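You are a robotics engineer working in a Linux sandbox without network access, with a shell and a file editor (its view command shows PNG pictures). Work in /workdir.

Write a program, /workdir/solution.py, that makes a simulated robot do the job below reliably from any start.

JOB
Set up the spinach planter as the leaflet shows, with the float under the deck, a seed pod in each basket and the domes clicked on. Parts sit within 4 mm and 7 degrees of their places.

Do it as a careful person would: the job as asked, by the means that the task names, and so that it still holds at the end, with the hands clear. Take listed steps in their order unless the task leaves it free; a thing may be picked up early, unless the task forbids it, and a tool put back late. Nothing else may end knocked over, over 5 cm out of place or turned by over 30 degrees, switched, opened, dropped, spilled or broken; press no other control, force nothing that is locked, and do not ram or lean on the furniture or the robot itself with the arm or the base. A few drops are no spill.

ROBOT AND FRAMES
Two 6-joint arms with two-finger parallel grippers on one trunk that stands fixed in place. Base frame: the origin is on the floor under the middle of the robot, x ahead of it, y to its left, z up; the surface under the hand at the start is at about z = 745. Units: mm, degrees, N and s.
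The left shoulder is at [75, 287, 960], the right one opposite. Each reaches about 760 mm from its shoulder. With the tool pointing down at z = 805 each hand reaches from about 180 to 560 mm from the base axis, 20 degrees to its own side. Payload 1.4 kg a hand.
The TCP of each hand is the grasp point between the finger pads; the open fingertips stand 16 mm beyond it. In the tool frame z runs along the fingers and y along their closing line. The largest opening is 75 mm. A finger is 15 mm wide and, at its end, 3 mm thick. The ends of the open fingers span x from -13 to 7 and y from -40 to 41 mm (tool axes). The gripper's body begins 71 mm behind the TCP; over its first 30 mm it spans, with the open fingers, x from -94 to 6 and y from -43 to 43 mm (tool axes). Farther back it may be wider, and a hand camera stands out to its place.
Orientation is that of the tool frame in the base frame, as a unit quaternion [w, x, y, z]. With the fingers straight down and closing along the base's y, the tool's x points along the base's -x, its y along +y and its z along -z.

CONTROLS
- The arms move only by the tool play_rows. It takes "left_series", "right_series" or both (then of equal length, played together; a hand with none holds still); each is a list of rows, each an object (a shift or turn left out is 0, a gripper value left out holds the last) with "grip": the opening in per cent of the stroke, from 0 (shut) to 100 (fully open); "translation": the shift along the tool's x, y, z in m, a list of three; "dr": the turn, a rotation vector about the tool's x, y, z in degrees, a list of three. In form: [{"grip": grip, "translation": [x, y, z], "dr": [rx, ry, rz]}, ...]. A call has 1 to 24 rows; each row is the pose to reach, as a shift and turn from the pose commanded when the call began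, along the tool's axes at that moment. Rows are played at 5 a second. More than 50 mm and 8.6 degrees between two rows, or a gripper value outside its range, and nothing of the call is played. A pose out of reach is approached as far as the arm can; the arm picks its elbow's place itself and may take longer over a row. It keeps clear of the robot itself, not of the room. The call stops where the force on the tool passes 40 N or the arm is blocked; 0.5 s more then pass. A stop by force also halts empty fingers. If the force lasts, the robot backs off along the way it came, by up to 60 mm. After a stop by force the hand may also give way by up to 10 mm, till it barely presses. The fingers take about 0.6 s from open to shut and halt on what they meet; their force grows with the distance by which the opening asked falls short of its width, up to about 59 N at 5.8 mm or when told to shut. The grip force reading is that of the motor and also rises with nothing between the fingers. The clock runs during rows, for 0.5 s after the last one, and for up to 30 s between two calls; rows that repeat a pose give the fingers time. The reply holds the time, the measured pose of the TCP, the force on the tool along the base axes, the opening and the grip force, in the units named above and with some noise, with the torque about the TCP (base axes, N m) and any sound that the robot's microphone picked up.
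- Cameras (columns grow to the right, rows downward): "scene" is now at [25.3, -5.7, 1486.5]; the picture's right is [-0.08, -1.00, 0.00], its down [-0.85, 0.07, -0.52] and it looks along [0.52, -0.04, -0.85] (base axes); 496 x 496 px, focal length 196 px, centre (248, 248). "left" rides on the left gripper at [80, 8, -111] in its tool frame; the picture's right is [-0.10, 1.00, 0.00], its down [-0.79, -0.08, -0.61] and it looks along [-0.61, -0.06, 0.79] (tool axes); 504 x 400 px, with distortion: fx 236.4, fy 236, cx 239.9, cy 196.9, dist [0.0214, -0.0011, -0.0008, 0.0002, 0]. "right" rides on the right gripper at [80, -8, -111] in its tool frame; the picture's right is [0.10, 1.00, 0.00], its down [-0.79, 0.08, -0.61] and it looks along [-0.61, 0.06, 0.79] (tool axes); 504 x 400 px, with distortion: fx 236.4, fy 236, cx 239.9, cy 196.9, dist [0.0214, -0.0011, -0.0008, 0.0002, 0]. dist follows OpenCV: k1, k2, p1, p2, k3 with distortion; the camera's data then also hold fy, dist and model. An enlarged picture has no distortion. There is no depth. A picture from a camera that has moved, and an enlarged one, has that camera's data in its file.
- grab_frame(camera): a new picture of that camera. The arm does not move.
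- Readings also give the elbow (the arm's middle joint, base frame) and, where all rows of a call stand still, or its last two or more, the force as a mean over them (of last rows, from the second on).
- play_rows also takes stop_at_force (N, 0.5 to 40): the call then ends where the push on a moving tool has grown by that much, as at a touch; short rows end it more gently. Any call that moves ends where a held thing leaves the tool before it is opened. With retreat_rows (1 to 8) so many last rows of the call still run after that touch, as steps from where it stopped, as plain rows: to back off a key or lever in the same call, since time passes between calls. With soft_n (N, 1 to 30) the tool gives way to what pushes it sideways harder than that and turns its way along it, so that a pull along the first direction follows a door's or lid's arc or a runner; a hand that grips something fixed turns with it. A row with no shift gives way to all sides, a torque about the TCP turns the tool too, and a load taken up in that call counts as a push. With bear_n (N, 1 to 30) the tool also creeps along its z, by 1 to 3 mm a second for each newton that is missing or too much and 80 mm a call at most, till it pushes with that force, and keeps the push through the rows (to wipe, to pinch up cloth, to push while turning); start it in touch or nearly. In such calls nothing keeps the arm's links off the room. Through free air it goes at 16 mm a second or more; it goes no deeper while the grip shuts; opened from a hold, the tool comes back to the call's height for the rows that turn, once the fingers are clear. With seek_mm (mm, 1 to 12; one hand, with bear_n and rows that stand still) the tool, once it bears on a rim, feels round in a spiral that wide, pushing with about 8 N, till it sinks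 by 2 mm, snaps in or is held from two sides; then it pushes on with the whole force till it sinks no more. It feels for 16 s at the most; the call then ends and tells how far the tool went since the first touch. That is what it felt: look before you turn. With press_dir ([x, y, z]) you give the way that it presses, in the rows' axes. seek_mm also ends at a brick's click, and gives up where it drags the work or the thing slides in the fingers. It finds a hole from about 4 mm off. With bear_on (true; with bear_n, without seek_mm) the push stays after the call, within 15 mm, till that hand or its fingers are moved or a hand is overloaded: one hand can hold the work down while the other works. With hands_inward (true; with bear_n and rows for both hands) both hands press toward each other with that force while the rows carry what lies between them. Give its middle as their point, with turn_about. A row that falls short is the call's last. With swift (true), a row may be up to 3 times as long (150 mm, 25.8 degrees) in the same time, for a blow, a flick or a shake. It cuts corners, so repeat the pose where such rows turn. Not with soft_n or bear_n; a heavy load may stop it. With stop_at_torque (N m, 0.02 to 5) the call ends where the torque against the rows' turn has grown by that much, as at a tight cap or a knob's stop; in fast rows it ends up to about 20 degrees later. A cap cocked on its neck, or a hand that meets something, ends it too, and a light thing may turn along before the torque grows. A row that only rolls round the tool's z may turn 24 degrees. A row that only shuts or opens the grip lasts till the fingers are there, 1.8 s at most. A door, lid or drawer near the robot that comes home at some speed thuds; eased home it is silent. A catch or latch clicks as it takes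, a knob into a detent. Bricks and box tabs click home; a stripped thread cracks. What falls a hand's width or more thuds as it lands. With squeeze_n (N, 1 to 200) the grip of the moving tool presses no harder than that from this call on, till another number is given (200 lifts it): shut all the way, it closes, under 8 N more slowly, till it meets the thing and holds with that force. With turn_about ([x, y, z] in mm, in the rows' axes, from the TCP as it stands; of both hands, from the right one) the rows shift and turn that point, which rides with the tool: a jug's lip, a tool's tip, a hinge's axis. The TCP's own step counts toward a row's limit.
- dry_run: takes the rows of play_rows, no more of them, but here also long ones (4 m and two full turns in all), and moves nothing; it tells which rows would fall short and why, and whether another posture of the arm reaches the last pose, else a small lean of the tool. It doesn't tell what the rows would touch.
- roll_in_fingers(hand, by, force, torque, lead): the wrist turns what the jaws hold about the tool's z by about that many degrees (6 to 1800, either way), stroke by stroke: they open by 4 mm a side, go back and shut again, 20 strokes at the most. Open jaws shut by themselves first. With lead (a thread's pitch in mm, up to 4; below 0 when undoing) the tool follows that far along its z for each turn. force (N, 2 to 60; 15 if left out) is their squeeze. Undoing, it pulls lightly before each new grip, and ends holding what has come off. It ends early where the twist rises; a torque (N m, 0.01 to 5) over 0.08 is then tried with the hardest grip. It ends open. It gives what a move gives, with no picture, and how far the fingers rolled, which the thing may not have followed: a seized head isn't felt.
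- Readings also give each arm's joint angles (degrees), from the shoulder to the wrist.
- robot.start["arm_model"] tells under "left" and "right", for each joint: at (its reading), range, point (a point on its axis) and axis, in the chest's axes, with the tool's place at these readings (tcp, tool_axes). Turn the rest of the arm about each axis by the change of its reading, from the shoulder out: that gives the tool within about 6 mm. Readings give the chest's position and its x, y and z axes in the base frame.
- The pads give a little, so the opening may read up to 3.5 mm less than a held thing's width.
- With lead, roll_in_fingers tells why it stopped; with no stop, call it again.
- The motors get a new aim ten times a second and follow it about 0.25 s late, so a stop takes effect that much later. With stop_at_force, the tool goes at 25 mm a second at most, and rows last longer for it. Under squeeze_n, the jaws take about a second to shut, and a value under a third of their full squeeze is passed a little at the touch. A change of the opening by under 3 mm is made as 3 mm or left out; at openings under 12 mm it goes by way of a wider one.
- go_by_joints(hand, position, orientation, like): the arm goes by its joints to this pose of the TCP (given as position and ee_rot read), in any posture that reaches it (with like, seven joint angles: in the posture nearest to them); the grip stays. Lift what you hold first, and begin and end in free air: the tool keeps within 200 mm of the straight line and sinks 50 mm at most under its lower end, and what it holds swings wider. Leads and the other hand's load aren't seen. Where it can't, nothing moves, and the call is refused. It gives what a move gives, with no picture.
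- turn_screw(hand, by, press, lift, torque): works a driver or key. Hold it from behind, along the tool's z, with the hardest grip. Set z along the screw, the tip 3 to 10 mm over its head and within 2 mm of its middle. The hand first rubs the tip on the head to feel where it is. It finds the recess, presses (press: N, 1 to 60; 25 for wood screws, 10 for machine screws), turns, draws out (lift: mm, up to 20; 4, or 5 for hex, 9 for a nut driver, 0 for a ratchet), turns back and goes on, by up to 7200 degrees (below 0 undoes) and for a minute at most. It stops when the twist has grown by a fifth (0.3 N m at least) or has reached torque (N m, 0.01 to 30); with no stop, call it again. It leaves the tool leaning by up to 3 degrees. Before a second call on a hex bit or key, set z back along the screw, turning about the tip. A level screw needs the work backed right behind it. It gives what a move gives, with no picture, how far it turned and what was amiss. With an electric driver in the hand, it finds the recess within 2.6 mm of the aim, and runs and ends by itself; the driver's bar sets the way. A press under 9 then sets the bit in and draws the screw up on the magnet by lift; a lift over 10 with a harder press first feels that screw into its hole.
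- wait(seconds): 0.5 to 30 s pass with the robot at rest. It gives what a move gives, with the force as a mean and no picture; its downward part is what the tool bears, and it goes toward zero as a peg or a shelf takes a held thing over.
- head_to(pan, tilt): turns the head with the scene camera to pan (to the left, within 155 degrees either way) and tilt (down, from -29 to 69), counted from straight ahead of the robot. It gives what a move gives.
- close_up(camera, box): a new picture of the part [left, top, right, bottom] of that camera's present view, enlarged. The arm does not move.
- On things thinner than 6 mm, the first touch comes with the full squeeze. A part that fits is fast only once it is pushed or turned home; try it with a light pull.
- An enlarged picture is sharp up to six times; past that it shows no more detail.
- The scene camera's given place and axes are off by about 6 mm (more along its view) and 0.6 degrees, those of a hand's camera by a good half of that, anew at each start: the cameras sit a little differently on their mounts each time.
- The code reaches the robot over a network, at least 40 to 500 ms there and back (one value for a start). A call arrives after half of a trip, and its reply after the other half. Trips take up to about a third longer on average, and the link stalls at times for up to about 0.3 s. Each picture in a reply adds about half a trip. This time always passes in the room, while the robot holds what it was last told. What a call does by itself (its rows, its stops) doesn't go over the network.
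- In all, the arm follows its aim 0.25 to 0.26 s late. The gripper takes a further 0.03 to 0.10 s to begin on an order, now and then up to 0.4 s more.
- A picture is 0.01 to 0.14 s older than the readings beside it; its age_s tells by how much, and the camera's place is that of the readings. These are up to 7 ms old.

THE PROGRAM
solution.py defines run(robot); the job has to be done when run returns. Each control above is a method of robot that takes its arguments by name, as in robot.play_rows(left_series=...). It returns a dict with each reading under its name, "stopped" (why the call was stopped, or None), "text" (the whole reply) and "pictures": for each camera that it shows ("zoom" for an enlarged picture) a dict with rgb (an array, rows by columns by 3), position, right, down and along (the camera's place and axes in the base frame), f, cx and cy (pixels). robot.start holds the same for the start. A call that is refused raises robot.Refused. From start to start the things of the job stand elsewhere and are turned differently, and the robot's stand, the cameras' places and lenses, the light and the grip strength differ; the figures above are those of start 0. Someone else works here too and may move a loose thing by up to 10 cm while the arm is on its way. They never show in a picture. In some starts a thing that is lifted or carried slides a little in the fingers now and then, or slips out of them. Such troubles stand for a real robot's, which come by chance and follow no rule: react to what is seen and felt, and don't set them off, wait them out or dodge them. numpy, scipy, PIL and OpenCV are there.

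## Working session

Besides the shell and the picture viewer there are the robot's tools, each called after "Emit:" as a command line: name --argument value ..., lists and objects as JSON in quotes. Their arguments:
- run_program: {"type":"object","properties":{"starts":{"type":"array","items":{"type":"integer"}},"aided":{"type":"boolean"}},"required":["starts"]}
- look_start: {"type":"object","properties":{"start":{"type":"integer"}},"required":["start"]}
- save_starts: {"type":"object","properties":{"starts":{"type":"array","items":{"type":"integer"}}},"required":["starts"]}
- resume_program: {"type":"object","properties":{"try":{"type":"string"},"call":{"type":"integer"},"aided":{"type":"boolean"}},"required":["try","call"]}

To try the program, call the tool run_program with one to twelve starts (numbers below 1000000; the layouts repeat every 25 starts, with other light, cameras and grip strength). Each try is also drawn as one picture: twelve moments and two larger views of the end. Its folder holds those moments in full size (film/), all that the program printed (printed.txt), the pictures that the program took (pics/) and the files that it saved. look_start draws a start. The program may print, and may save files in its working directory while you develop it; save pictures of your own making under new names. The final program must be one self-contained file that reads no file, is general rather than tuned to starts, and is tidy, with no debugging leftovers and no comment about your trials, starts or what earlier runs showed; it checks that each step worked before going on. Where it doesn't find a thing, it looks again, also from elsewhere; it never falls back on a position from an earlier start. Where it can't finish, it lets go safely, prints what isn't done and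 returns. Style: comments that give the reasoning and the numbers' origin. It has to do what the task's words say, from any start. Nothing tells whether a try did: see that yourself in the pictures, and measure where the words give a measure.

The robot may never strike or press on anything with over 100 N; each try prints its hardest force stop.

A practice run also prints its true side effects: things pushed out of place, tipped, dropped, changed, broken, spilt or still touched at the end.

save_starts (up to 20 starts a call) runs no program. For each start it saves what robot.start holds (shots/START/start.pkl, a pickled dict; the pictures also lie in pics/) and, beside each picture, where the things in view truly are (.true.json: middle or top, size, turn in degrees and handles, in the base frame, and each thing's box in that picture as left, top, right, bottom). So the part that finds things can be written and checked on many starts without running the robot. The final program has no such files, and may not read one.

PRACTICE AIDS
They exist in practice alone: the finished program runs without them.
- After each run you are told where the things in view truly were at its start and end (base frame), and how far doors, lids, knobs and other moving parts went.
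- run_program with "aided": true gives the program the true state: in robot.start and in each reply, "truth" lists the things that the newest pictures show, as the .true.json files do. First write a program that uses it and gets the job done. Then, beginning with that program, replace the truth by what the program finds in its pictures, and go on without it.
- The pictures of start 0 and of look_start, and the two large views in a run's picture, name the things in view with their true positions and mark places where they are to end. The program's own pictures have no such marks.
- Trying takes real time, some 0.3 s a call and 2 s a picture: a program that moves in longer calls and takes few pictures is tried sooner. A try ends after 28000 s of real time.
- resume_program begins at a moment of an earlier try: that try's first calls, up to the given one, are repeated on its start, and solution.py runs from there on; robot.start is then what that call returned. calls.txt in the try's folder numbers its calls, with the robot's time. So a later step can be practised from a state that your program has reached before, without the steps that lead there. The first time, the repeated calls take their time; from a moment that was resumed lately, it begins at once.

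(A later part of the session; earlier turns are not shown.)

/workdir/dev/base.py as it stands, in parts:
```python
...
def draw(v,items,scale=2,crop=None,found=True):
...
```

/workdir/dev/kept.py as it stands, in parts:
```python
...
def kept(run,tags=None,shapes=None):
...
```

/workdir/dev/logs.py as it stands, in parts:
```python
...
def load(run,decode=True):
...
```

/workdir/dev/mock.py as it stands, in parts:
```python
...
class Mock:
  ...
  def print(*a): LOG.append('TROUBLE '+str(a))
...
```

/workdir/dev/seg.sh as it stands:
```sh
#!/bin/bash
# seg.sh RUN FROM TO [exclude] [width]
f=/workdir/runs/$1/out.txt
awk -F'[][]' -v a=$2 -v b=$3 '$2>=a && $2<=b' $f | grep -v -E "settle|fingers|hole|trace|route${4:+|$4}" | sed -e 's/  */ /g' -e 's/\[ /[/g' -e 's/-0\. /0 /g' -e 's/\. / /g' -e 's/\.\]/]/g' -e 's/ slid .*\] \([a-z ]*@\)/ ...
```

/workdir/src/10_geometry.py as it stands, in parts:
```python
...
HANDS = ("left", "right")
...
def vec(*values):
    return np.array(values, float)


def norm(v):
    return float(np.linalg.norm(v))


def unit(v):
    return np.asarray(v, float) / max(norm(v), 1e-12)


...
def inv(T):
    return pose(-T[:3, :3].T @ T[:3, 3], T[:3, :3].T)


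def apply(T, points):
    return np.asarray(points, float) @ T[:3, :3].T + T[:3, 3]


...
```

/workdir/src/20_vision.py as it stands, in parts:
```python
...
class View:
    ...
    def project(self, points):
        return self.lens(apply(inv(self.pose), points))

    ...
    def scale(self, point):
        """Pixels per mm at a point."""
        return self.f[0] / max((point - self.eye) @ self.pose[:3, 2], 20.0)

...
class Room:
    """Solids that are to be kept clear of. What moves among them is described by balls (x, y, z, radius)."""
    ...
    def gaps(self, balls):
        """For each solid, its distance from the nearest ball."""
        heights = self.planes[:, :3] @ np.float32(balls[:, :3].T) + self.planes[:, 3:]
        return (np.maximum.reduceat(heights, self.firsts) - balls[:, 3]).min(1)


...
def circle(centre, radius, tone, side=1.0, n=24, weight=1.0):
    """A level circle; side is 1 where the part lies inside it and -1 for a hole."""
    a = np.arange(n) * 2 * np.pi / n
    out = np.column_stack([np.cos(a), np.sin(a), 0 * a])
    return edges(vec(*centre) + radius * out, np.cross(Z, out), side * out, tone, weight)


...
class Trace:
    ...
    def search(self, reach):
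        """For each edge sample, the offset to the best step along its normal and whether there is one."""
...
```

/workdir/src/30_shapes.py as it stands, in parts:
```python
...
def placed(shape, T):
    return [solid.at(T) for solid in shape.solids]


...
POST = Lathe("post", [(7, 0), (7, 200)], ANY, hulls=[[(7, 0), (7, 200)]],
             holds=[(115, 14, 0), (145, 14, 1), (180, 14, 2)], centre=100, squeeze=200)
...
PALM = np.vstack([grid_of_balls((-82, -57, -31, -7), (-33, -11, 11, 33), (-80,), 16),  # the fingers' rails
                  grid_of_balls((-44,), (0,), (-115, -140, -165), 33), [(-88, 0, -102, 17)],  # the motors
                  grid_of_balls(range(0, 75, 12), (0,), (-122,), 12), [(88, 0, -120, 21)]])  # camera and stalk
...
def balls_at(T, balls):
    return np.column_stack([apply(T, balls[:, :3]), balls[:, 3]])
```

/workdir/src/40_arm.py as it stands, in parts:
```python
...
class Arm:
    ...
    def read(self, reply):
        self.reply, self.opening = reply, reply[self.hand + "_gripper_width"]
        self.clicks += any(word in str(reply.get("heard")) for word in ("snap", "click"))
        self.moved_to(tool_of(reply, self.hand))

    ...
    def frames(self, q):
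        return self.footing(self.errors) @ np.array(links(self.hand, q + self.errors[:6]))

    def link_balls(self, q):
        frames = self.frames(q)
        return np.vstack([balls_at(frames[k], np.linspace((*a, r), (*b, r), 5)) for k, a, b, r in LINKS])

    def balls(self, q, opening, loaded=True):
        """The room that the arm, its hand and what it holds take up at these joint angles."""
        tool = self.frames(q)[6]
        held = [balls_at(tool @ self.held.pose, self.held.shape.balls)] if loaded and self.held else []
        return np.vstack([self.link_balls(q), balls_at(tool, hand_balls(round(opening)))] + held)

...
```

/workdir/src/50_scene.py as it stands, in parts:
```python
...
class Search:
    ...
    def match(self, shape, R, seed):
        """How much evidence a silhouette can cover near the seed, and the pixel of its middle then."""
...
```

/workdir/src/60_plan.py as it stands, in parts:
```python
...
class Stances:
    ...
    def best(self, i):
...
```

```bash
cd /workdir && dev/seg.sh 023_start11 612 760 "survey|basket|lined|wiggled|seated|SLIDE|bearings|again|PRINT" 150 | head -40; dev/seg.sh 023_start6 581 600 "survey|basket|lined|wiggled|seated|SLIDE|bearings|again" 150; cat > /tmp/v1.py <<'EOF'
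exec(open('/workdir/dev/kept.py').read())
K=kept('023_start11',['again'],['post']); K=K[:2]+K[6:8]+kept('023_start6',['again'],['post'])[1:3]
ims=[cv2.resize(draw(k['v'],[(POST,k['T'])],1),(450,357)) for k in K]
cv2.imwrite('/tmp/a.png',np.vstack([np.hstack(ims[i:i+3]) for i in range(0,len(ims),3)])[...,::-1])
EOF
python3 /tmp/v1.py
```

```text
[612] ===== 14 post cpu 113
[616] plan right 2.9 [533.3 -383.1 857 ] tilt 0 q [2 37 85 52 18 -102] 34 hold [0 0 115] 20
[619] edges post 0.58 0.15 29 [-1.8 -0.4 -0.6 0.4 0.5 0 ] post@[532 -384 856] t1 ERR [-0.5 -0.7 -0.7] t0
[626] plan right 3.0 [533.8 -457.1 857 ] tilt 0 q [-31 40 78 55 -21 107] 34 hold [0 0 115] 20
[628] edges post 0.57 0.28 28 [1.7 1.3 0 -0.2 -0.2 0 ] post@[535 -455 857] t0 ERR [0.9 2.1 0 ] t0
[634] plan right 2.9 [533.3 -383.1 857 ] tilt 0 q [2 37 85 52 18 -102] 34 hold [0 0 115] 20
[637] edges post 0.56 0.15 28 [-2.6 -0.6 -0.4 0.3 0.7 0 ] post@[532 -384 857] t1 ERR [-0.9 -0.8 -0.4] t0
[644] plan right 2.9 [533.8 -457.1 857 ] tilt 0 q [-31 40 78 55 -21 107] 34 hold [0 0 115] 20
[646] edges post 0.6 0.33 30 [0.2 4 0.2 0.2 -0.2 0 ] post@[534 -453 857] t0 ERR [-0.6 4 0.2] t0
[652] plan right 2.9 [533.3 -383.1 857 ] tilt 0 q [2 37 85 52 18 -102] 34 hold [0 0 115] 20
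[655] edges post 0.6 0.15 30 [-2.9 -0.5 -0.6 0.3 0.8 0 ] post@[532 -384 856] t1 ERR [-1 -0.7 -0.6] t0
[662] plan right 3.0 [533.8 -457.1 857 ] tilt 0 q [-31 40 78 55 -21 107] 34 hold [0 0 115] 20
[664] edges post 0.57 0.3 28 [1 1.8 -0.3 0 0.4 0 ] post@[536 -455 857] t0 ERR [1.4 2.3 -0.3] t0
[693] plan right 2.7 [533.8 -457.1 857 ] tilt 0 q [-31 40 78 55 -21 107] 34 hold [0 0 115] 20
[696] edges post 0.52 0.26 26 [2.2 0.5 -0.5 -0.1 -0.6 0 ] post@[535 -457 856] t1 ERR [0.7 0.9 -0.5] t0
[725] plan right 2.8 [533.3 -383.1 857 ] tilt 0 q [2 37 85 52 18 -102] 34 hold [0 0 115] 20
[727] edges post 0.74 0.5 37 [-1.4 2.1 -0.6 1 0.5 0 ] post@[533 -383 856] t1 ERR [-0.1 0.7 -0.6] t0
[727] plan right 1.9 [532.7 -382.7 856.4] tilt 1 q [1 37 84 53 17 -102] 34 hold [0 0 115] 20
[729] close 0.71 0.55 35 4.1 [-1.3 -2.2 -1.1 -0.2 0.3 0 ] post@[532 -385 855] t1 ERR [-0.9 -1.1 -1.6] t0
[730] reach [-1.3 -2 2.1 -0.1 -0.1 -0.2]
[734] grip [-0.7 0.4 -1.1 0.7 -0.2 0.3] width 12.6 14
[737] held 0.77 0.53 20 3.4 [4.1 -1 0.4 -0.1 -1.6 0.1] post@[388 28 951] t2 ERR [-0.4 0.6 1.5] t1
[738] place q [59 30 73 69 17 -105] (2.0000000000000426, 30)
[749] lower [3.9 4.8] [-0.9, -2.1, 1.9] post@[333 30 926] t1 ERR [0.1 -0.6 -1.3] t1
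[751] lower [4.3 11.9] [-2.2, -1.0, 8.3] post@[333 29 925] t1 ERR [0.6 -0.7 -2.1] t1
[754] held 0.82 0.53 14 1.2 [0.1 -0.5 0.1 -0.1 0.1 0 ] post@[390 26 948] t0 ERR [-0.7 -2.2 -1.7] t1
[755] place q [58 32 70 72 15 -105] (1.9999999999999716, 30)
[581] ===== 15 post cpu 74
[585] plan right 3.3 [563.2 -183.6 857 ] tilt 0 q [0 52 64 58 -30 105] 34 hold [0 0 115] 30
[587] edges post 0.58 0.3 28 [-1.9 1.6 -0.2 -0.3 0.3 0 ] post@[562 -181 857] t0 ERR [-0.1 -0.4 -0.2] t0
[593] plan right 3.3 [563.2 -183.6 857 ] tilt 0 q [0 52 64 58 -30 105] 34 hold [0 0 115] 30
[595] edges post 0.73 0.52 35 [-2.2 1.9 -0.2 -0.5 0.4 0 ] post@[562 -181 857] t1 ERR [-0.4 0.1 -0.2] t0
[595] plan right 2.3 [561.6 -180.9 856.8] tilt 1 q [0 52 64 58 -29 106] 34 hold [0 0 115] 30
[597] close 0.6 0.35 30 1.0 [-0.5 0.3 -1 -0.2 0.1 0 ] post@[561 -180 856] t1 ERR [-0.7 0.7 -1.2] t0
[598] reach [-0.3 0.4 1.2 0.2 0.2 -0.2]
[600] grip [-0.1 0.4 1.2 0.2 0.1 -0.2] width 12.8 14
```

View /tmp/a.png

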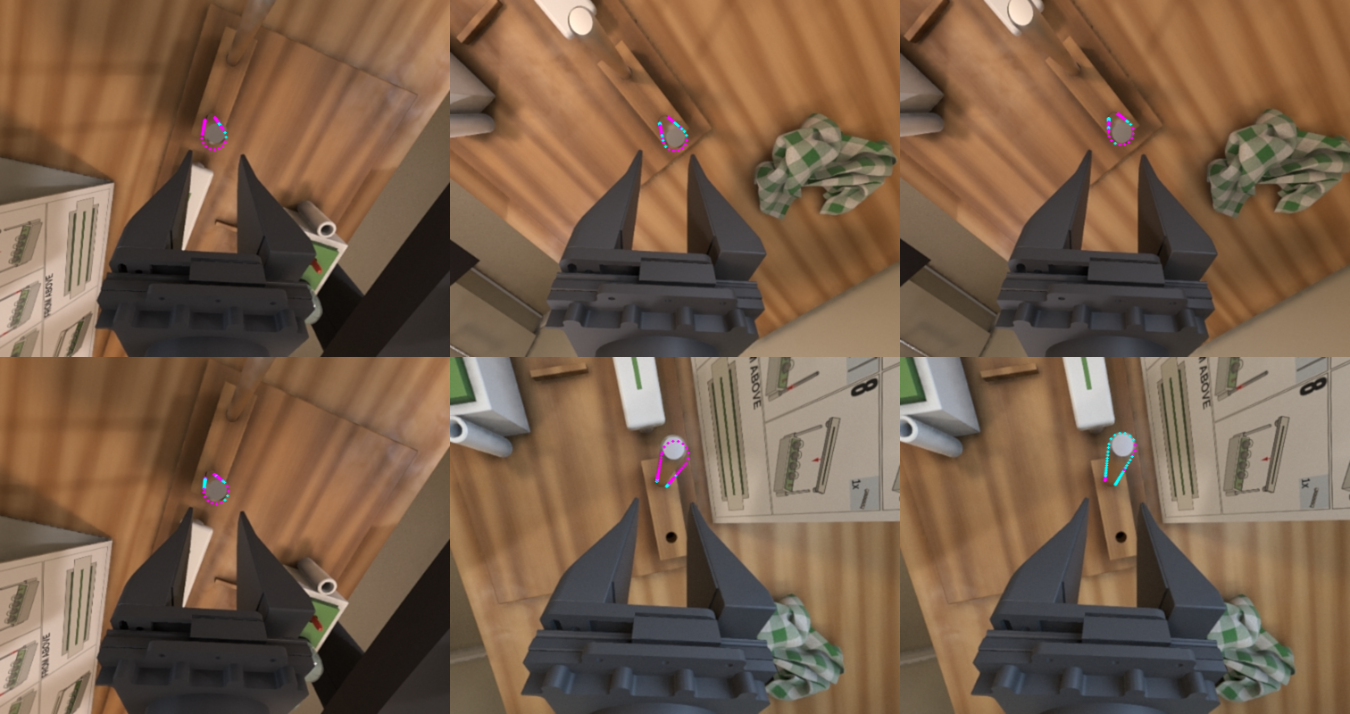

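```bash
cd /workdir && cat > /tmp/t6.py <<'EOF'
exec(open('/workdir/dev/kept.py').read())
import pickle
np.set_printoptions(precision=0,suppress=True,linewidth=200)
for run,n,kk in (('023_start11',491,12),('023_start11',570,13),('023_start3',565,13)):
    L=load(run,False); st=pickle.load(open('runs/%s/state%02d.pkl'%(run,kk),'rb')); r=L[n][2]
    class R: start=pickle.load(open('shots/1/start.pkl','rb'))
    a=Arm(R,'right'); a.__dict__.update(st['arms']['right']); a.read(r); T=a.tool; F=a.frames(a.q)
    print(run,n,a.q,r['right_force'],r['right_wrist_torque'],r['stopped'])
    for name,P in st['loose']:
        if name=='post':
            top=apply(P,200*Z); print('  top',top,'tool',apply(inv(T),top),'f3',apply(inv(F[3]),top),'f4',apply(inv(F[4]),top),'gap',Room(placed(POST,P)).gaps(a.balls(a.q,64)))
EOF
python3 /tmp/t6.py; ls runs/023_start11/film | head -20; ls dev; ls *.py exp* 2>/dev/null
```

```text
023_start11 491 [-13.  34. 101.  39.  -2.  80.] [-3.0, 0.1, 7.5] [-0.16, -0.51, -0.15] None
  top [ 534. -457.  957.] tool [-110.   68. -143.] f3 [-80. -51.  99.] f4 [-80. -51.  25.] gap [17.]
  top [ 533. -383.  957.] tool [ -36.   67. -144.] f3 [-63.  21.  98.] f4 [-63.  21.  24.] gap [-2.]
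023_start11 570 [-13.  35. 100.  39.  -2.  80.] [-1.9, 0.7, 8.5] [-0.16, -0.1, -0.06] None
  top [ 534. -457.  957.] tool [-112.   68. -144.] f3 [-80. -54.  98.] f4 [-80. -54.  24.] gap [19.]
  top [ 533. -383.  957.] tool [ -38.   67. -146.] f3 [-64.  19.  97.] f4 [-64.  19.  23.] gap [-2.]
023_start3 565 [ 13.  57.  58.  59. -10. -75.] [-1.9, -0.9, 5.6] [0.2, -0.88, 0.14] None
  top [ 617. -248.  957.] tool [  18.  -68. -151.] f3 [-51. -74. 106.] f4 [-51. -78.  18.] gap [27.]
  top [ 617. -174.  957.] tool [ -55.  -67. -138.] f3 [-67.  -1. 107.] f4 [-67.  -7.  32.] gap [2.]
00_0s.png
01_41s.png
02_104s.png
03_150s.png
04_254s.png
05_355s.png
06_548s.png
07_754s.png
08_934s.png
09_1097s.png
10_1350s.png
11_1504s.png
base.py
calib0.py
calib1.py
calib2.py
common.py
data.py
domes.py
edit.py
ev.sh
exp_collect.py
exp_fine.py
exp_press.py
exp_seek.py
exp_shapes.py
exp_survey.py
harness.py
kept.py
kept0.py
kin0.py
logs.py
mock.py
only1.py
replay.py
seg.sh
shapefit.py
state.py
t.py
t2.py
t3.py
trace.py
solution.py
```

```bash
cd /workdir && cat > /tmp/v2.py <<'EOF'
exec(open('/workdir/dev/kept.py').read())
import pickle
def overlay(v,a,s,centre,size,extra=()):
    im=cv2.resize(v.rgb,None,fx=s,fy=s,interpolation=cv2.INTER_CUBIC)
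    B=np.vstack([a.link_balls(a.q),balls_at(a.tool,PALM)])
    m=np.zeros(im.shape[:2],np.uint8)
    for b in B: cv2.circle(m,tuple(((v.project(b[:3])+.5)*s).astype(int).tolist()),int(b[3]*v.scale(b[:3])*s),1,-1)
    cv2.drawContours(im,cv2.findContours(m,cv2.RETR_LIST,cv2.CHAIN_APPROX_NONE)[0],-1,(0,255,255),1)
    F=a.frames(a.q)
    for x in (-40,-86):
        for p in apply(F[3],[(x,29*np.cos(t),74+29*np.sin(t)) for t in np.arange(0,6.3,.2)]): cv2.circle(im,tuple(((v.project(p)+.5)*s).astype(int).tolist()),1,(255,0,255),-1)
    c=(v.project(centre)+.5)*s
    return cv2.getRectSubPix(im,(size,size),(float(round(c[0])),float(round(c[1]))))
class R: start=pickle.load(open('shots/1/start.pkl','rb'))
ims=[]
for run in ('023_start11','023_start5'):
  L=load(run,False); st=pickle.load(open('runs/%s/state03.pkl'%run,'rb')); K=kept(run,['over']); best=[]
  for k in K:
    n=k['n']
    while 'right_position' not in L[n][2]: n-=1
    for h in HANDS:
        a=Arm(R,h); a.__dict__.update(st['arms'][h]); a.read(L[n][2]); F=a.frames(a.q); w=F[4][:3,3]; v=k['v']
        px=v.project(w); marg=min(px.min(),(v.size-px).min())/v.scale(w)
        if abs(a.q[0])<80 and marg>40: best.append((abs(unit(w-v.eye)@F[3][:3,0]),marg,k,a,w))
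  best.sort(key=lambda b:b[0]); print([(round(b[0],2),round(b[1]),b[2]['n']) for b in best][::3])
  for b in (best[0],best[len(best)//3],best[-1]):
    v=b[2]['v']; ims.append(overlay(v,b[3],420/(300*v.scale(b[4])),b[4],420))
cv2.imwrite('/tmp/a.png',np.vstack([np.hstack(ims[i:i+3]) for i in range(0,len(ims),3)])[...,::-1])
EOF
python3 /tmp/v2.py
```

```text
[(np.float64(0.25), 77, 90), (np.float64(0.33), 81, 542), (np.float64(0.36), 43, 451), (np.float64(0.39), 67, 185), (np.float64(0.47), 96, 817)]
[(np.float64(0.06), 55, 300), (np.float64(0.36), 77, 194), (np.float64(0.44), 43, 172), (np.float64(0.52), 47, 521)]
```

View /tmp/a.png

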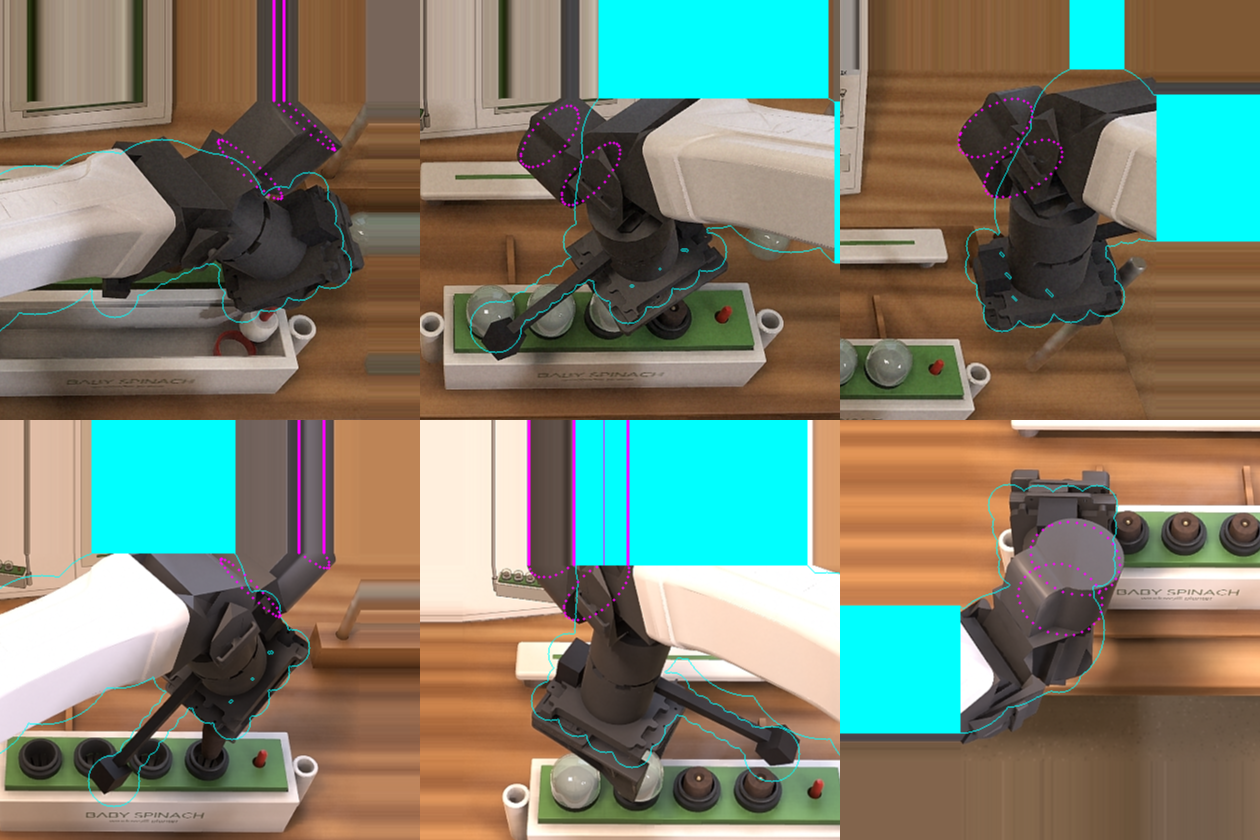

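```bash
cd /workdir && cat > /tmp/t7.py <<'EOF'
exec(open('/workdir/dev/kept.py').read())
import re
np.set_printoptions(precision=1,suppress=True,linewidth=200)
for s in (1,3,5,6,11,4):
    run='023_start%d'%s; L=load(run,False); txt=open('runs/%s/out.txt'%run).read().splitlines(); row=[]
    M=kept(run,['held'],['float'])[0]['M']
    for l in txt:
        m=re.match(r'\[(\d+)\] (lower|wiggled|=====|PRINT|HEARD|basket)(.*)',l)
        if not m: continue
        n=int(m.group(1))
        if m.group(2)=='=====' : 
            if row: print(s,' '.join(row))
            row=[]
        if m.group(2)=='basket':
            g=re.findall(r'\[([^\]\[]*)\]',m.group(3)); continue
        if 'dome@' not in l: continue
        est=np.array(re.search(r'dome@\[([^\]]*)\]',l).group(1).split(),float)
        ts=None
        for j in range(n,n-6,-1):
            if L[j][2].get('truth'): ts=L[j][2]['truth']; break
        d=[t for t in ts if t['name']=='grow dome' and norm(apply(M,t['centre'])-est)<14]
        b=[t for j in range(n,n-60,-1) for t in L[j][2].get('truth') or [] if t['name']=='net basket' and norm((apply(M,t['centre'])-est)[:2])<14]
        if d and b and est[2]>850:
            o=vec(*d[0]['centre'])-b[0]['centre']; row.append('%s%d(%.0f,%.0f z%.0f t%d)'%(m.group(2)[0],n,o[0],o[1],d[0]['centre'][2]-860,d[0]['tilt']))
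EOF
python3 /tmp/t7.py | cut -c1-700
```

```text
1 l394(1,-1 z8 t1) l402(0,0 z5 t2) l403(0,0 z5 t2)
1 l489(0,1 z13 t1) l492(-1,-1 z4 t1) l493(-1,-1 z4 t1)
1 l537(-2,-2 z13 t2) l542(0,0 z4 t2) l543(0,0 z4 t2)
3 l410(-1,2 z15 t1) l414(0,0 z4 t1) l415(0,0 z4 t1)
3 l453(-1,1 z12 t1) l457(1,3 z7 t1) w458(3,3 z7 t1) l459(3,3 z7 t1) l468(0,1 z10 t1) l470(0,0 z4 t1) w471(0,0 z4 t1) l472(-1,0 z4 t1) l484(2,1 z12 t1) l486(2,1 z7 t1) w487(5,5 z8 t2) l488(5,5 z8 t2) l497(-2,1 z10 t1) l500(-3,1 z7 t1) w501(0,0 z4 t1) l502(0,0 z4 t1) l536(-1,4 z14 t0) l538(0,3 z7 t0) l539(0,3 z7 t0)
3 l591(-2,0 z14 t1) l594(0,0 z4 t1) l595(0,0 z4 t1)
5 l420(-1,-1 z15 t1) l425(-1,0 z6 t1) l426(-1,1 z5 t2)
5 l471(-3,0 z17 t1) l474(-4,-1 z7 t1) l475(-4,-1 z7 t1)
5 l562(-1,0 z13 t1) l564(0,1 z5 t1) l565(0,1 z4 t1)
6 l386(-2,-1 z9 t1) l391(-1,0 z6 t0) l392(-1,0 z6 t0)
6 l442(-2,1 z13 t1) l445(-2,1 z7 t1) l446(-2,1 z7 t1)
6 l529(-3,-1 z11 t0) l533(0,0 z4 t1) l534(0,0 z4 t1)
11 l407(-1,-1 z12 t1) l414(-1,0 z4 t1) l415(-1,0 z4 t1)
11 l452(-1,-1 z10 t1) l455(0,-1 z7 t1) w456(0,0 z5 t2) l457(-1,0 z5 t2)
11 l593(-4,-1 z10 t2) l596(0,0 z5 t1) l597(0,0 z5 t1)
4 l442(2,-1 z6 t1) l445(0,0 z5 t1) w446(0,0 z5 t1) l447(0,0 z5 t1) l458(2,1 z7 t1) l460(2,2 z7 t1) w461(2,2 z7 t1) l462(2,2 z7 t1) l473(5,2 z7 t1) l475(5,2 z7 t0) w476(5,2 z7 t0) l477(5,2 z7 t0) l488(-1,0 z6 t1) l490(0,0 z5 t1) w491(-1,1 z5 t1) l492(-1,1 z5 t1) l525(-7,8 z16 t8) l528(-6,7 z15 t8) w529(-6,7 z15 t9) l530(-6,7 z14 t9) l541(-10,3 z17 t8) l543(-8,5 z16 t8) w544(-7,4 z7 t7) l545(-7,4 z7 t8) l636(5,-2 z24 t20) l651(1,4 z24 t21) l666(1,4 z25 t21) l681(10,2 z25 t20) l714(-6,0 z10 t1) l718(-5,0 z7 t1) l719(-5,0 z7 t1)
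4 l756(1,1 z10 t1) l760(1,-1 z5 t1) l761(1,-1 z5 t1)
4 l800(-2,1 z7 t1) l803(0,0 z4 t1) w804(0,0 z4 t1) l805(0,-1 z4 t1) l818(-2,1 z8 t1) l821(1,1 z7 t1) w822(1,5 z7 t1) l823(1,5 z7 t1) l834(1,0 z9 t2) l838(0,0 z4 t2) l839(0,1 z4 t2)
```

```bash
cd /workdir && wc -l src/*.py && cat src/40_arm.py
```

```text
   146 src/10_geometry.py
   307 src/20_vision.py
   300 src/30_shapes.py
   315 src/40_arm.py
   309 src/50_scene.py
   226 src/55_stock.py
   191 src/60_plan.py
   636 src/70_job.py
  2430 total


# ---------------------------------------------------------------------------
# One arm: where its hand truly is, and how to bring it somewhere
# ---------------------------------------------------------------------------
FRICTION = vec(0.30, 0.65, 0.50, 0.38, 0.45, 0.42)  # degrees by which each joint stops short of its aim
BACKLASH = 0.15  # degrees by which the arm trails the base motor; gravity takes up the other joints' play
LEAD = FRICTION + vec(BACKLASH, 0, 0, 0, 0, 0)
STIFFNESS = np.radians(vec(80, 80, 80, 10, 10, 10))  # N m per degree between aim and angle, from force readings
# Rough link masses (frame, centre, kg); they only give the shape of the sag, whose size is fitted.
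MASSES = ((1, (0, 0, 132), 1.47), (2, (-50, 0, 125), 1.0), (3, (0, 0, 40), 0.47), (4, (0, 0, 20), 0.4),
          (5, (5, 0, 70), 0.7))
# The errors that are fitted at each start, as (usual value, spread): six joint offsets, the base's
# shift and tilt, the camera's shift and tilt on its mount, and the give of joints 2 to 5 per N m.
ERRORS = np.array([(0, 0.8), (0.6, 0.6), (0, 0.6), (0, 3), (0, 2), (0, 3),
                   (0, 15), (0, 12), (3, 5), (0, 0.3), (-0.7, 0.3), (0, 0.6),
                   (0, 4), (0, 4), (0, 4), (0, 0.35), (0, 0.35), (0, 0.35),
                   (0.03, 0.015), (0.005, 0.015), (0.3, 0.15), (0.5, 0.3)])
UNMODELLED = np.diag(vec(0.4, 0.4, 0.4, 0.05, 0.05, 0.05) ** 2)  # what that model leaves, mm and degrees
# The links as rows of balls: (frame, from, to, radius).
LINKS = ((1, (0, 0, 150), (0, 0, 264), 50), (2, (-60, 0, 30), (-60, 0, 245), 42), (3, (0, 0, 37), (0, 0, 74), 40))


class Trouble(Exception):
    """A step did not work; the message says what was seen or felt."""


class BadGrip(Trouble):
    """A part cannot be seated as it sits in the fingers."""


class Caught(Trouble):
    """A part did not go down into its seat."""


def jacobian(hand, q):
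    """Tool shift (mm) and turn (rad) per radian of each joint, and gravity's torque on each (N m)."""
    frames = links(hand, q)
    axes = np.array([f[:3, k] for f, k in zip(frames, (2, 1, 1, 1, 0, 2))])
    origins = np.array([f[:3, 3] for f in frames[:6]])
    torque = np.zeros(6)
    for k, centre, mass in MASSES:
        arm = apply(frames[k], centre) - origins[:k + 1]
        torque[:k + 1] += 9.81e-3 * mass * (axes[:k + 1, 1] * arm[:, 0] - axes[:k + 1, 0] * arm[:, 1])
    return np.vstack([np.cross(axes, frames[6][:3, 3] - origins).T, axes.T]), torque


def take(robot, camera, whole, points, margin):
    """A camera's whole picture, or an enlarged one of the part that shows these points."""
    if points is None:
        return View(robot.grab_frame(camera=camera)["pictures"][camera])
    pixels = np.clip(whole.project(points), 0, whole.size)
    low, high = pixels.min(0) - margin, pixels.max(0) + margin
    size = whole.size * np.clip(((high - low) / whole.size).max(), 1 / 6, 0.98)  # sharp up to six times
    low = np.clip((low + high - size) / 2, 0, whole.size - size)
    reply = robot.close_up(camera=camera, box=[int(v) for v in np.r_[low, low + size]])
    return View(reply["pictures"]["zoom"])


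class Arm:
    def __init__(self, robot, hand):
        self.robot, self.hand = robot, hand
        self.whole = View(robot.start["pictures"][hand])
        self.mount = inv(tool_of(robot.start, hand)) @ self.whole.given
        self.forget()
        self.held, self.held_doubt = None, None             # a Thing and its covariance, in the tool frame
        self.held_width = 0.0                               # the opening at which it was gripped
        self.clicks = 0                                     # how many were heard while this arm moved
        self.q = inverse(hand, tool_of(robot.start, hand))  # the motors' angles, as read
        self.aim, self.aim_known = self.q.copy(), True      # and as last commanded
        self.load = np.zeros(6)                             # the share of the aim that bears a force
        self.base_angle = self.q[0]                         # the arm's side of the base joint's play
        self.read(robot.start)

    # -- the true pose ------------------------------------------------------
    def forget(self):
        self.errors, self.covariance, self.sightings = ERRORS[:, 0].copy(), np.diag(ERRORS[:, 1] ** 2), []
        self.local = np.eye(4)  # a further correction, which holds near one posture only

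    def footing(self, errors):
        base = pose(BASE[self.hand])
        return self.local @ nudged(base, errors[6:12]) @ inv(base)

    @staticmethod
    def sag(errors, torque):
        return np.r_[0, errors[18:22], 0] * torque + vec(0, 0, 0, 0.09, 0.09, 0) * np.tanh(torque / 0.05)

    def model(self, q, errors=None, torque=None):
        e = self.errors if errors is None else errors
        torque = jacobian(self.hand, q)[1] if torque is None else torque
        return self.footing(e) @ forward(self.hand, q + e[:6] + self.sag(e, torque))

    def camera(self, q, errors=None, torque=None):
        e = self.errors if errors is None else errors
        return self.model(q, e, torque) @ nudged(self.mount, e[12:18])

    @property
    def angles(self):
        return np.r_[self.base_angle, self.q[1:]]

    @property
    def tool(self):
        return self.model(self.angles)

    def roughly(self, T):
        """The joint angles for one tool pose or many, but for the sag of about half a degree."""
        return inverse(self.hand, inv(self.footing(self.errors)) @ T) - self.errors[:6]

    @property
    def limits(self):
        """The joints' ranges hold for the motors' angles and for the true ones."""
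        return LOWEST - np.minimum(self.errors[:6], 0), HIGHEST - np.maximum(self.errors[:6], 0)

    def slack(self, q):
        """How many degrees the nearest joint is from the end of its range."""
        low, high = self.limits
        return np.nan_to_num(np.minimum(q - low, high - q).min(-1), nan=-99.0)

    def strain(self, q):
        """A cost for postures near the end of a joint's range or with a nearly straight elbow."""
        free = self.slack(q)
        return np.where(free < 2, np.inf, np.maximum(10 - free, 0) / 5 + np.maximum(40 - np.nan_to_num(q[..., 2]), 0) / 20)

    def solve(self, T):
        """The joint angles that truly bring the tool to T."""
        q = self.roughly(T)
        if self.slack(q) < 0:
            raise Trouble(f"the {self.hand} hand cannot reach {T[:3, 3].round()}")
        return q - self.sag(self.errors, jacobian(self.hand, q)[1])

    def read(self, reply):
        self.reply, self.opening = reply, reply[self.hand + "_gripper_width"]
        self.clicks += any(word in str(reply.get("heard")) for word in ("snap", "click"))
        self.moved_to(tool_of(reply, self.hand))

    def moved_to(self, T):
        q = inverse(self.hand, T)
        self.q = self.q if np.isnan(q).any() else q
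        self.base_angle = float(np.clip(self.base_angle, self.q[0] - BACKLASH, self.q[0] + BACKLASH))

    def frames(self, q):
        return self.footing(self.errors) @ np.array(links(self.hand, q + self.errors[:6]))

    def link_balls(self, q):
        frames = self.frames(q)
        return np.vstack([balls_at(frames[k], np.linspace((*a, r), (*b, r), 5)) for k, a, b, r in LINKS])

    def balls(self, q, opening, loaded=True):
        """The room that the arm, its hand and what it holds take up at these joint angles."""
        tool = self.frames(q)[6]
        held = [balls_at(tool @ self.held.pose, self.held.shape.balls)] if loaded and self.held else []
        return np.vstack([self.link_balls(q), balls_at(tool, hand_balls(round(opening)))] + held)

    def solids(self):
        """The arm and its hand as solids."""
        frames, hand = self.frames(self.angles), hand_solids(self.opening) + HAND_BACK
        solids = [box((a[0] - r, a[0] + r), (-r, r), (a[2] - r, b[2] + r)).at(frames[k]) for k, a, b, r in LINKS]
        return solids + [solid.at(self.tool) for solid in hand]

    def burden(self):
        return placed(self.held.shape, self.tool @ self.held.pose) if self.held else []

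    # -- the hand camera and the calibration --------------------------------
    def look(self, points=None, margin=25):
        """A picture from the hand camera; enlarged round the given base-frame points, if any."""
        self.whole.pose = self.camera(self.angles)
        view = take(self.robot, self.hand, self.whole, points, margin)
        self.moved_to(view.given @ inv(self.mount))
        view.pose, view.angles = self.camera(self.angles), self.angles
        view.fingers = [s.at(self.tool) for s in hand_solids(self.opening)]
        return view

    def learn(self, view, fit, truth):
        """Refit the arm's errors, given that a thing that stands at `truth` appeared at fit.pose."""
        weight = fit.seen @ np.linalg.inv(np.eye(6) + UNMODELLED @ fit.seen)
        self.sightings.append((view.angles, view.pose, fit.pose, truth, weight))
        for _ in range(2):
            H = np.diag(ERRORS[:, 1] ** -2.0)
            g = H @ (ERRORS[:, 0] - self.errors)
            for q, assumed, seen, true, weight in self.sightings:
                J, expected = self.sensitivity(q, assumed, true)
                miss = gap(expected, seen)
                weight = weight / (1 + miss @ weight @ miss / 400 * (len(self.sightings) > 4))
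                H, g = H + J.T @ weight @ J, g + J.T @ weight @ miss
            self.covariance = np.linalg.inv(H)
            self.errors = self.errors + self.covariance @ g

    def sensitivity(self, q, assumed, true):
        """How a thing's apparent pose changes with each error, and that apparent pose."""
        torque = jacobian(self.hand, q)[1]
        appears = [assumed @ inv(self.camera(q, self.errors + d, torque)) @ true
                   for d in np.vstack([np.zeros(len(ERRORS)), 0.01 * np.eye(len(ERRORS))])]
        return np.column_stack([gap(appears[0], T) for T in appears[1:]]) / 0.01, appears[0]

    def doubt(self, q, T):
        """The covariance of the apparent pose of a thing at T, seen from joint angles q."""
        J = self.sensitivity(q, self.camera(q), T)[0]
        return J @ self.covariance @ J.T + UNMODELLED

    # -- moving -------------------------------------------------------------
    def play(self, aims, grip=None):
        """Play joint aims as rows, five a second; a step that is too long for one row gets several."""
        rows = [self.aim]
        for q in aims:
            step = gap(forward(self.hand, rows[-1]), forward(self.hand, q))
            rows += list(np.linspace(rows[-1], q, 2 + int(max(norm(step[:3]) / 47, norm(step[3:]) / 8)))[1:])
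        for first in range(1, len(rows), 24):
            start, series, motor = inv(forward(self.hand, self.aim)), [], self.q[0]
            for self.aim in rows[first:first + 24]:
                D = start @ forward(self.hand, self.aim)
                series.append({"translation": (D[:3, 3] / 1000).tolist(), "dr": rotvec(D).tolist()})
                if grip is not None:
                    series[-1]["grip"] = float(np.clip(grip / 0.75, 0, 100))
                motor = np.clip(motor, self.aim[0] - FRICTION[0], self.aim[0] + FRICTION[0])
                self.base_angle = np.clip(self.base_angle, motor - BACKLASH, motor + BACKLASH)
            self.send(series)

    def send(self, series, **options):
        try:
            self.read(self.robot.play_rows(**{self.hand + "_series": series}, **options))
            stopped = self.reply["stopped"]
        except self.robot.Refused as refusal:
            stopped = str(refusal)
        if self.held and self.opening < self.held_width / 2 or "left the tool" in str(stopped):
            self.held, stopped = None, "the part slipped out of the fingers"
        if stopped:
            self.aim, self.aim_known, self.load = self.q.copy(), False, np.zeros(6)
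            raise Trouble(f"{self.hand} arm: {stopped}")

    def take_aim(self):
        """Rows count from the commanded pose, which a stop leaves unknown; an absolute move sets it anew."""
        T = forward(self.hand, self.q)
        x, y, z, w = Rotation.from_matrix(T[:3, :3]).as_quat().tolist()
        self.aim, self.aim_known, self.load = self.q.copy(), True, np.zeros(6)
        try:
            self.read(self.robot.go_by_joints(hand=self.hand, position=T[:3, 3].tolist(), orientation=[w, x, y, z],
                                              like=self.reply[self.hand + "_joint angles"]))
        except self.robot.Refused:
            self.aim_known = False

    def leverage(self, q, point):
        """The shift (mm) and turn (degrees) of a point in the tool frame, per degree of each joint."""
        J = jacobian(self.hand, q)[0]
        return np.vstack([np.radians(J[:3] + np.cross(J[3:].T, forward(self.hand, q)[:3, :3] @ point).T), J[3:]])

    def bearing(self, q, push):
        """What the soft joints' aim needs on top, to carry the load or to push down with the fingertips."""
        point, weight = (self.held.middle, 9.81 * self.held.shape.mass) if self.held else (TIP, 0)
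        return np.degrees(self.leverage(q, point)[2]) / 1000 * (weight - push) / STIFFNESS

    def follow(self, path, grip=None, push=0.0, rest=1, extra=0.0):
        """Bring the joints along a path, each aimed ahead of its motion by what friction costs it."""
        aims, at, way = [], self.angles, np.clip((self.aim - self.load - self.angles) / LEAD, -1, 1)
        for q, force in zip(path, np.broadcast_to(push, len(path))):
            moving = abs(q - at) > 0.1
            way, at = np.where(moving, np.sign(q - at), way), np.where(moving, q, at)
            self.load = self.bearing(q, force)
            aims.append(at + way * (LEAD + extra * moving) + self.load)
        self.play(aims + aims[-1:] * rest, grip)

    def paced(self, corners, speed):
        """Rows along straight lines in joint space, easing in and out; speed in mm a row."""
        corners = np.array(corners)
        fine = np.vstack([np.linspace(a, b, 2 + int(abs(b - a).max() / 8)) for a, b in zip(corners, corners[1:])])
        tools = np.array([forward(self.hand, q)[:3, 3] for q in fine])
        # A row may turn by 8.6 degrees and shift by 50 mm, so a degree counts as 6 mm.
        steps = np.maximum(np.linalg.norm(np.diff(tools, axis=0), axis=1), 6 * abs(np.diff(fine, axis=0)).max(1))
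        length = np.r_[0, np.cumsum(steps)]
        n = int(length[-1] / speed) + 2
        rate = np.minimum(1.0, np.minimum(np.arange(n) + 1, n - np.arange(n)) / 2)
        at = np.cumsum(rate) / rate.sum() * length[-1]
        return list(np.column_stack([np.interp(at, length, fine[:, j]) for j in range(6)]))

    def straight(self, A, B, speed):
        """The joint path that takes the tool straight from A to B, slowing down at the end."""
        step = gap(A, B)
        n = int(max(norm(step[:3]), 3 * norm(step[3:])) / speed) + 1
        return [self.solve(nudged(A, step * s)) for s in np.r_[np.arange(1, n), n - 0.4, n] / n]

    def glide(self, *poses, speed=12.0, **options):
        poses = (self.tool,) + poses
        self.follow(sum((self.straight(A, B, speed) for A, B in zip(poses, poses[1:])), []), **options)

    def settle(self, T, point, tolerance, tries=6):
        """Nudge joints till a point of the tool frame is where T has it, within six tolerances.

        A joint sticks till it jumps by a quarter of a degree, and lands to 0.17 degrees. So as few
        as will do are moved, and one that has stuck is aimed farther ahead the next time.
        """
        extra = np.zeros(6)
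        for _ in range(tries):
            miss = gap(self.tool @ pose(point), T @ pose(point)) / tolerance
            if norm(miss) < 1:
                return
            J, options, before = self.leverage(self.q, point) / tolerance[:, None], [], self.angles
            for joints in (list(c) for n in range(1, 7) for c in combinations(range(6), n)):
                step = np.zeros(6)
                step[joints] = np.linalg.solve(J[:, joints].T @ J[:, joints] + 0.05 * np.eye(len(joints)), J[:, joints].T @ miss)
                step = np.sign(step) * np.maximum(abs(step), 0.25)
                options.append((norm(miss - J @ step) ** 2 + (0.17 * norm(J[:, joints])) ** 2, step))
            step = min(options, key=lambda option: option[0])[1]
            self.follow([before + step], rest=0, extra=extra)
            extra = np.where((step != 0) & (abs(self.angles - before) < 0.08), extra + 0.15, 0.0)
            note("settle", miss * tolerance, step, self.angles - before)  # dev

    def grip(self, *openings, **options):
        """Move the fingers. The aims first go back to where the joints are, or these would creep meanwhile."""
        self.load = self.bearing(self.q, 0)
        self.play([self.q + self.load])
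        for _ in range(3):
            self.send([{"grip": float(np.clip(opening / 0.75, 0, 100))} for opening in openings], **options)
            openings, force = openings[-1:], self.reply[self.hand + "_gripper_force"]
            note("fingers", openings, self.opening, force)  # dev
            if abs(self.opening - openings[0]) < 2 or force > 0.5 * min(options.get("squeeze_n", 40), 40):
                return
```

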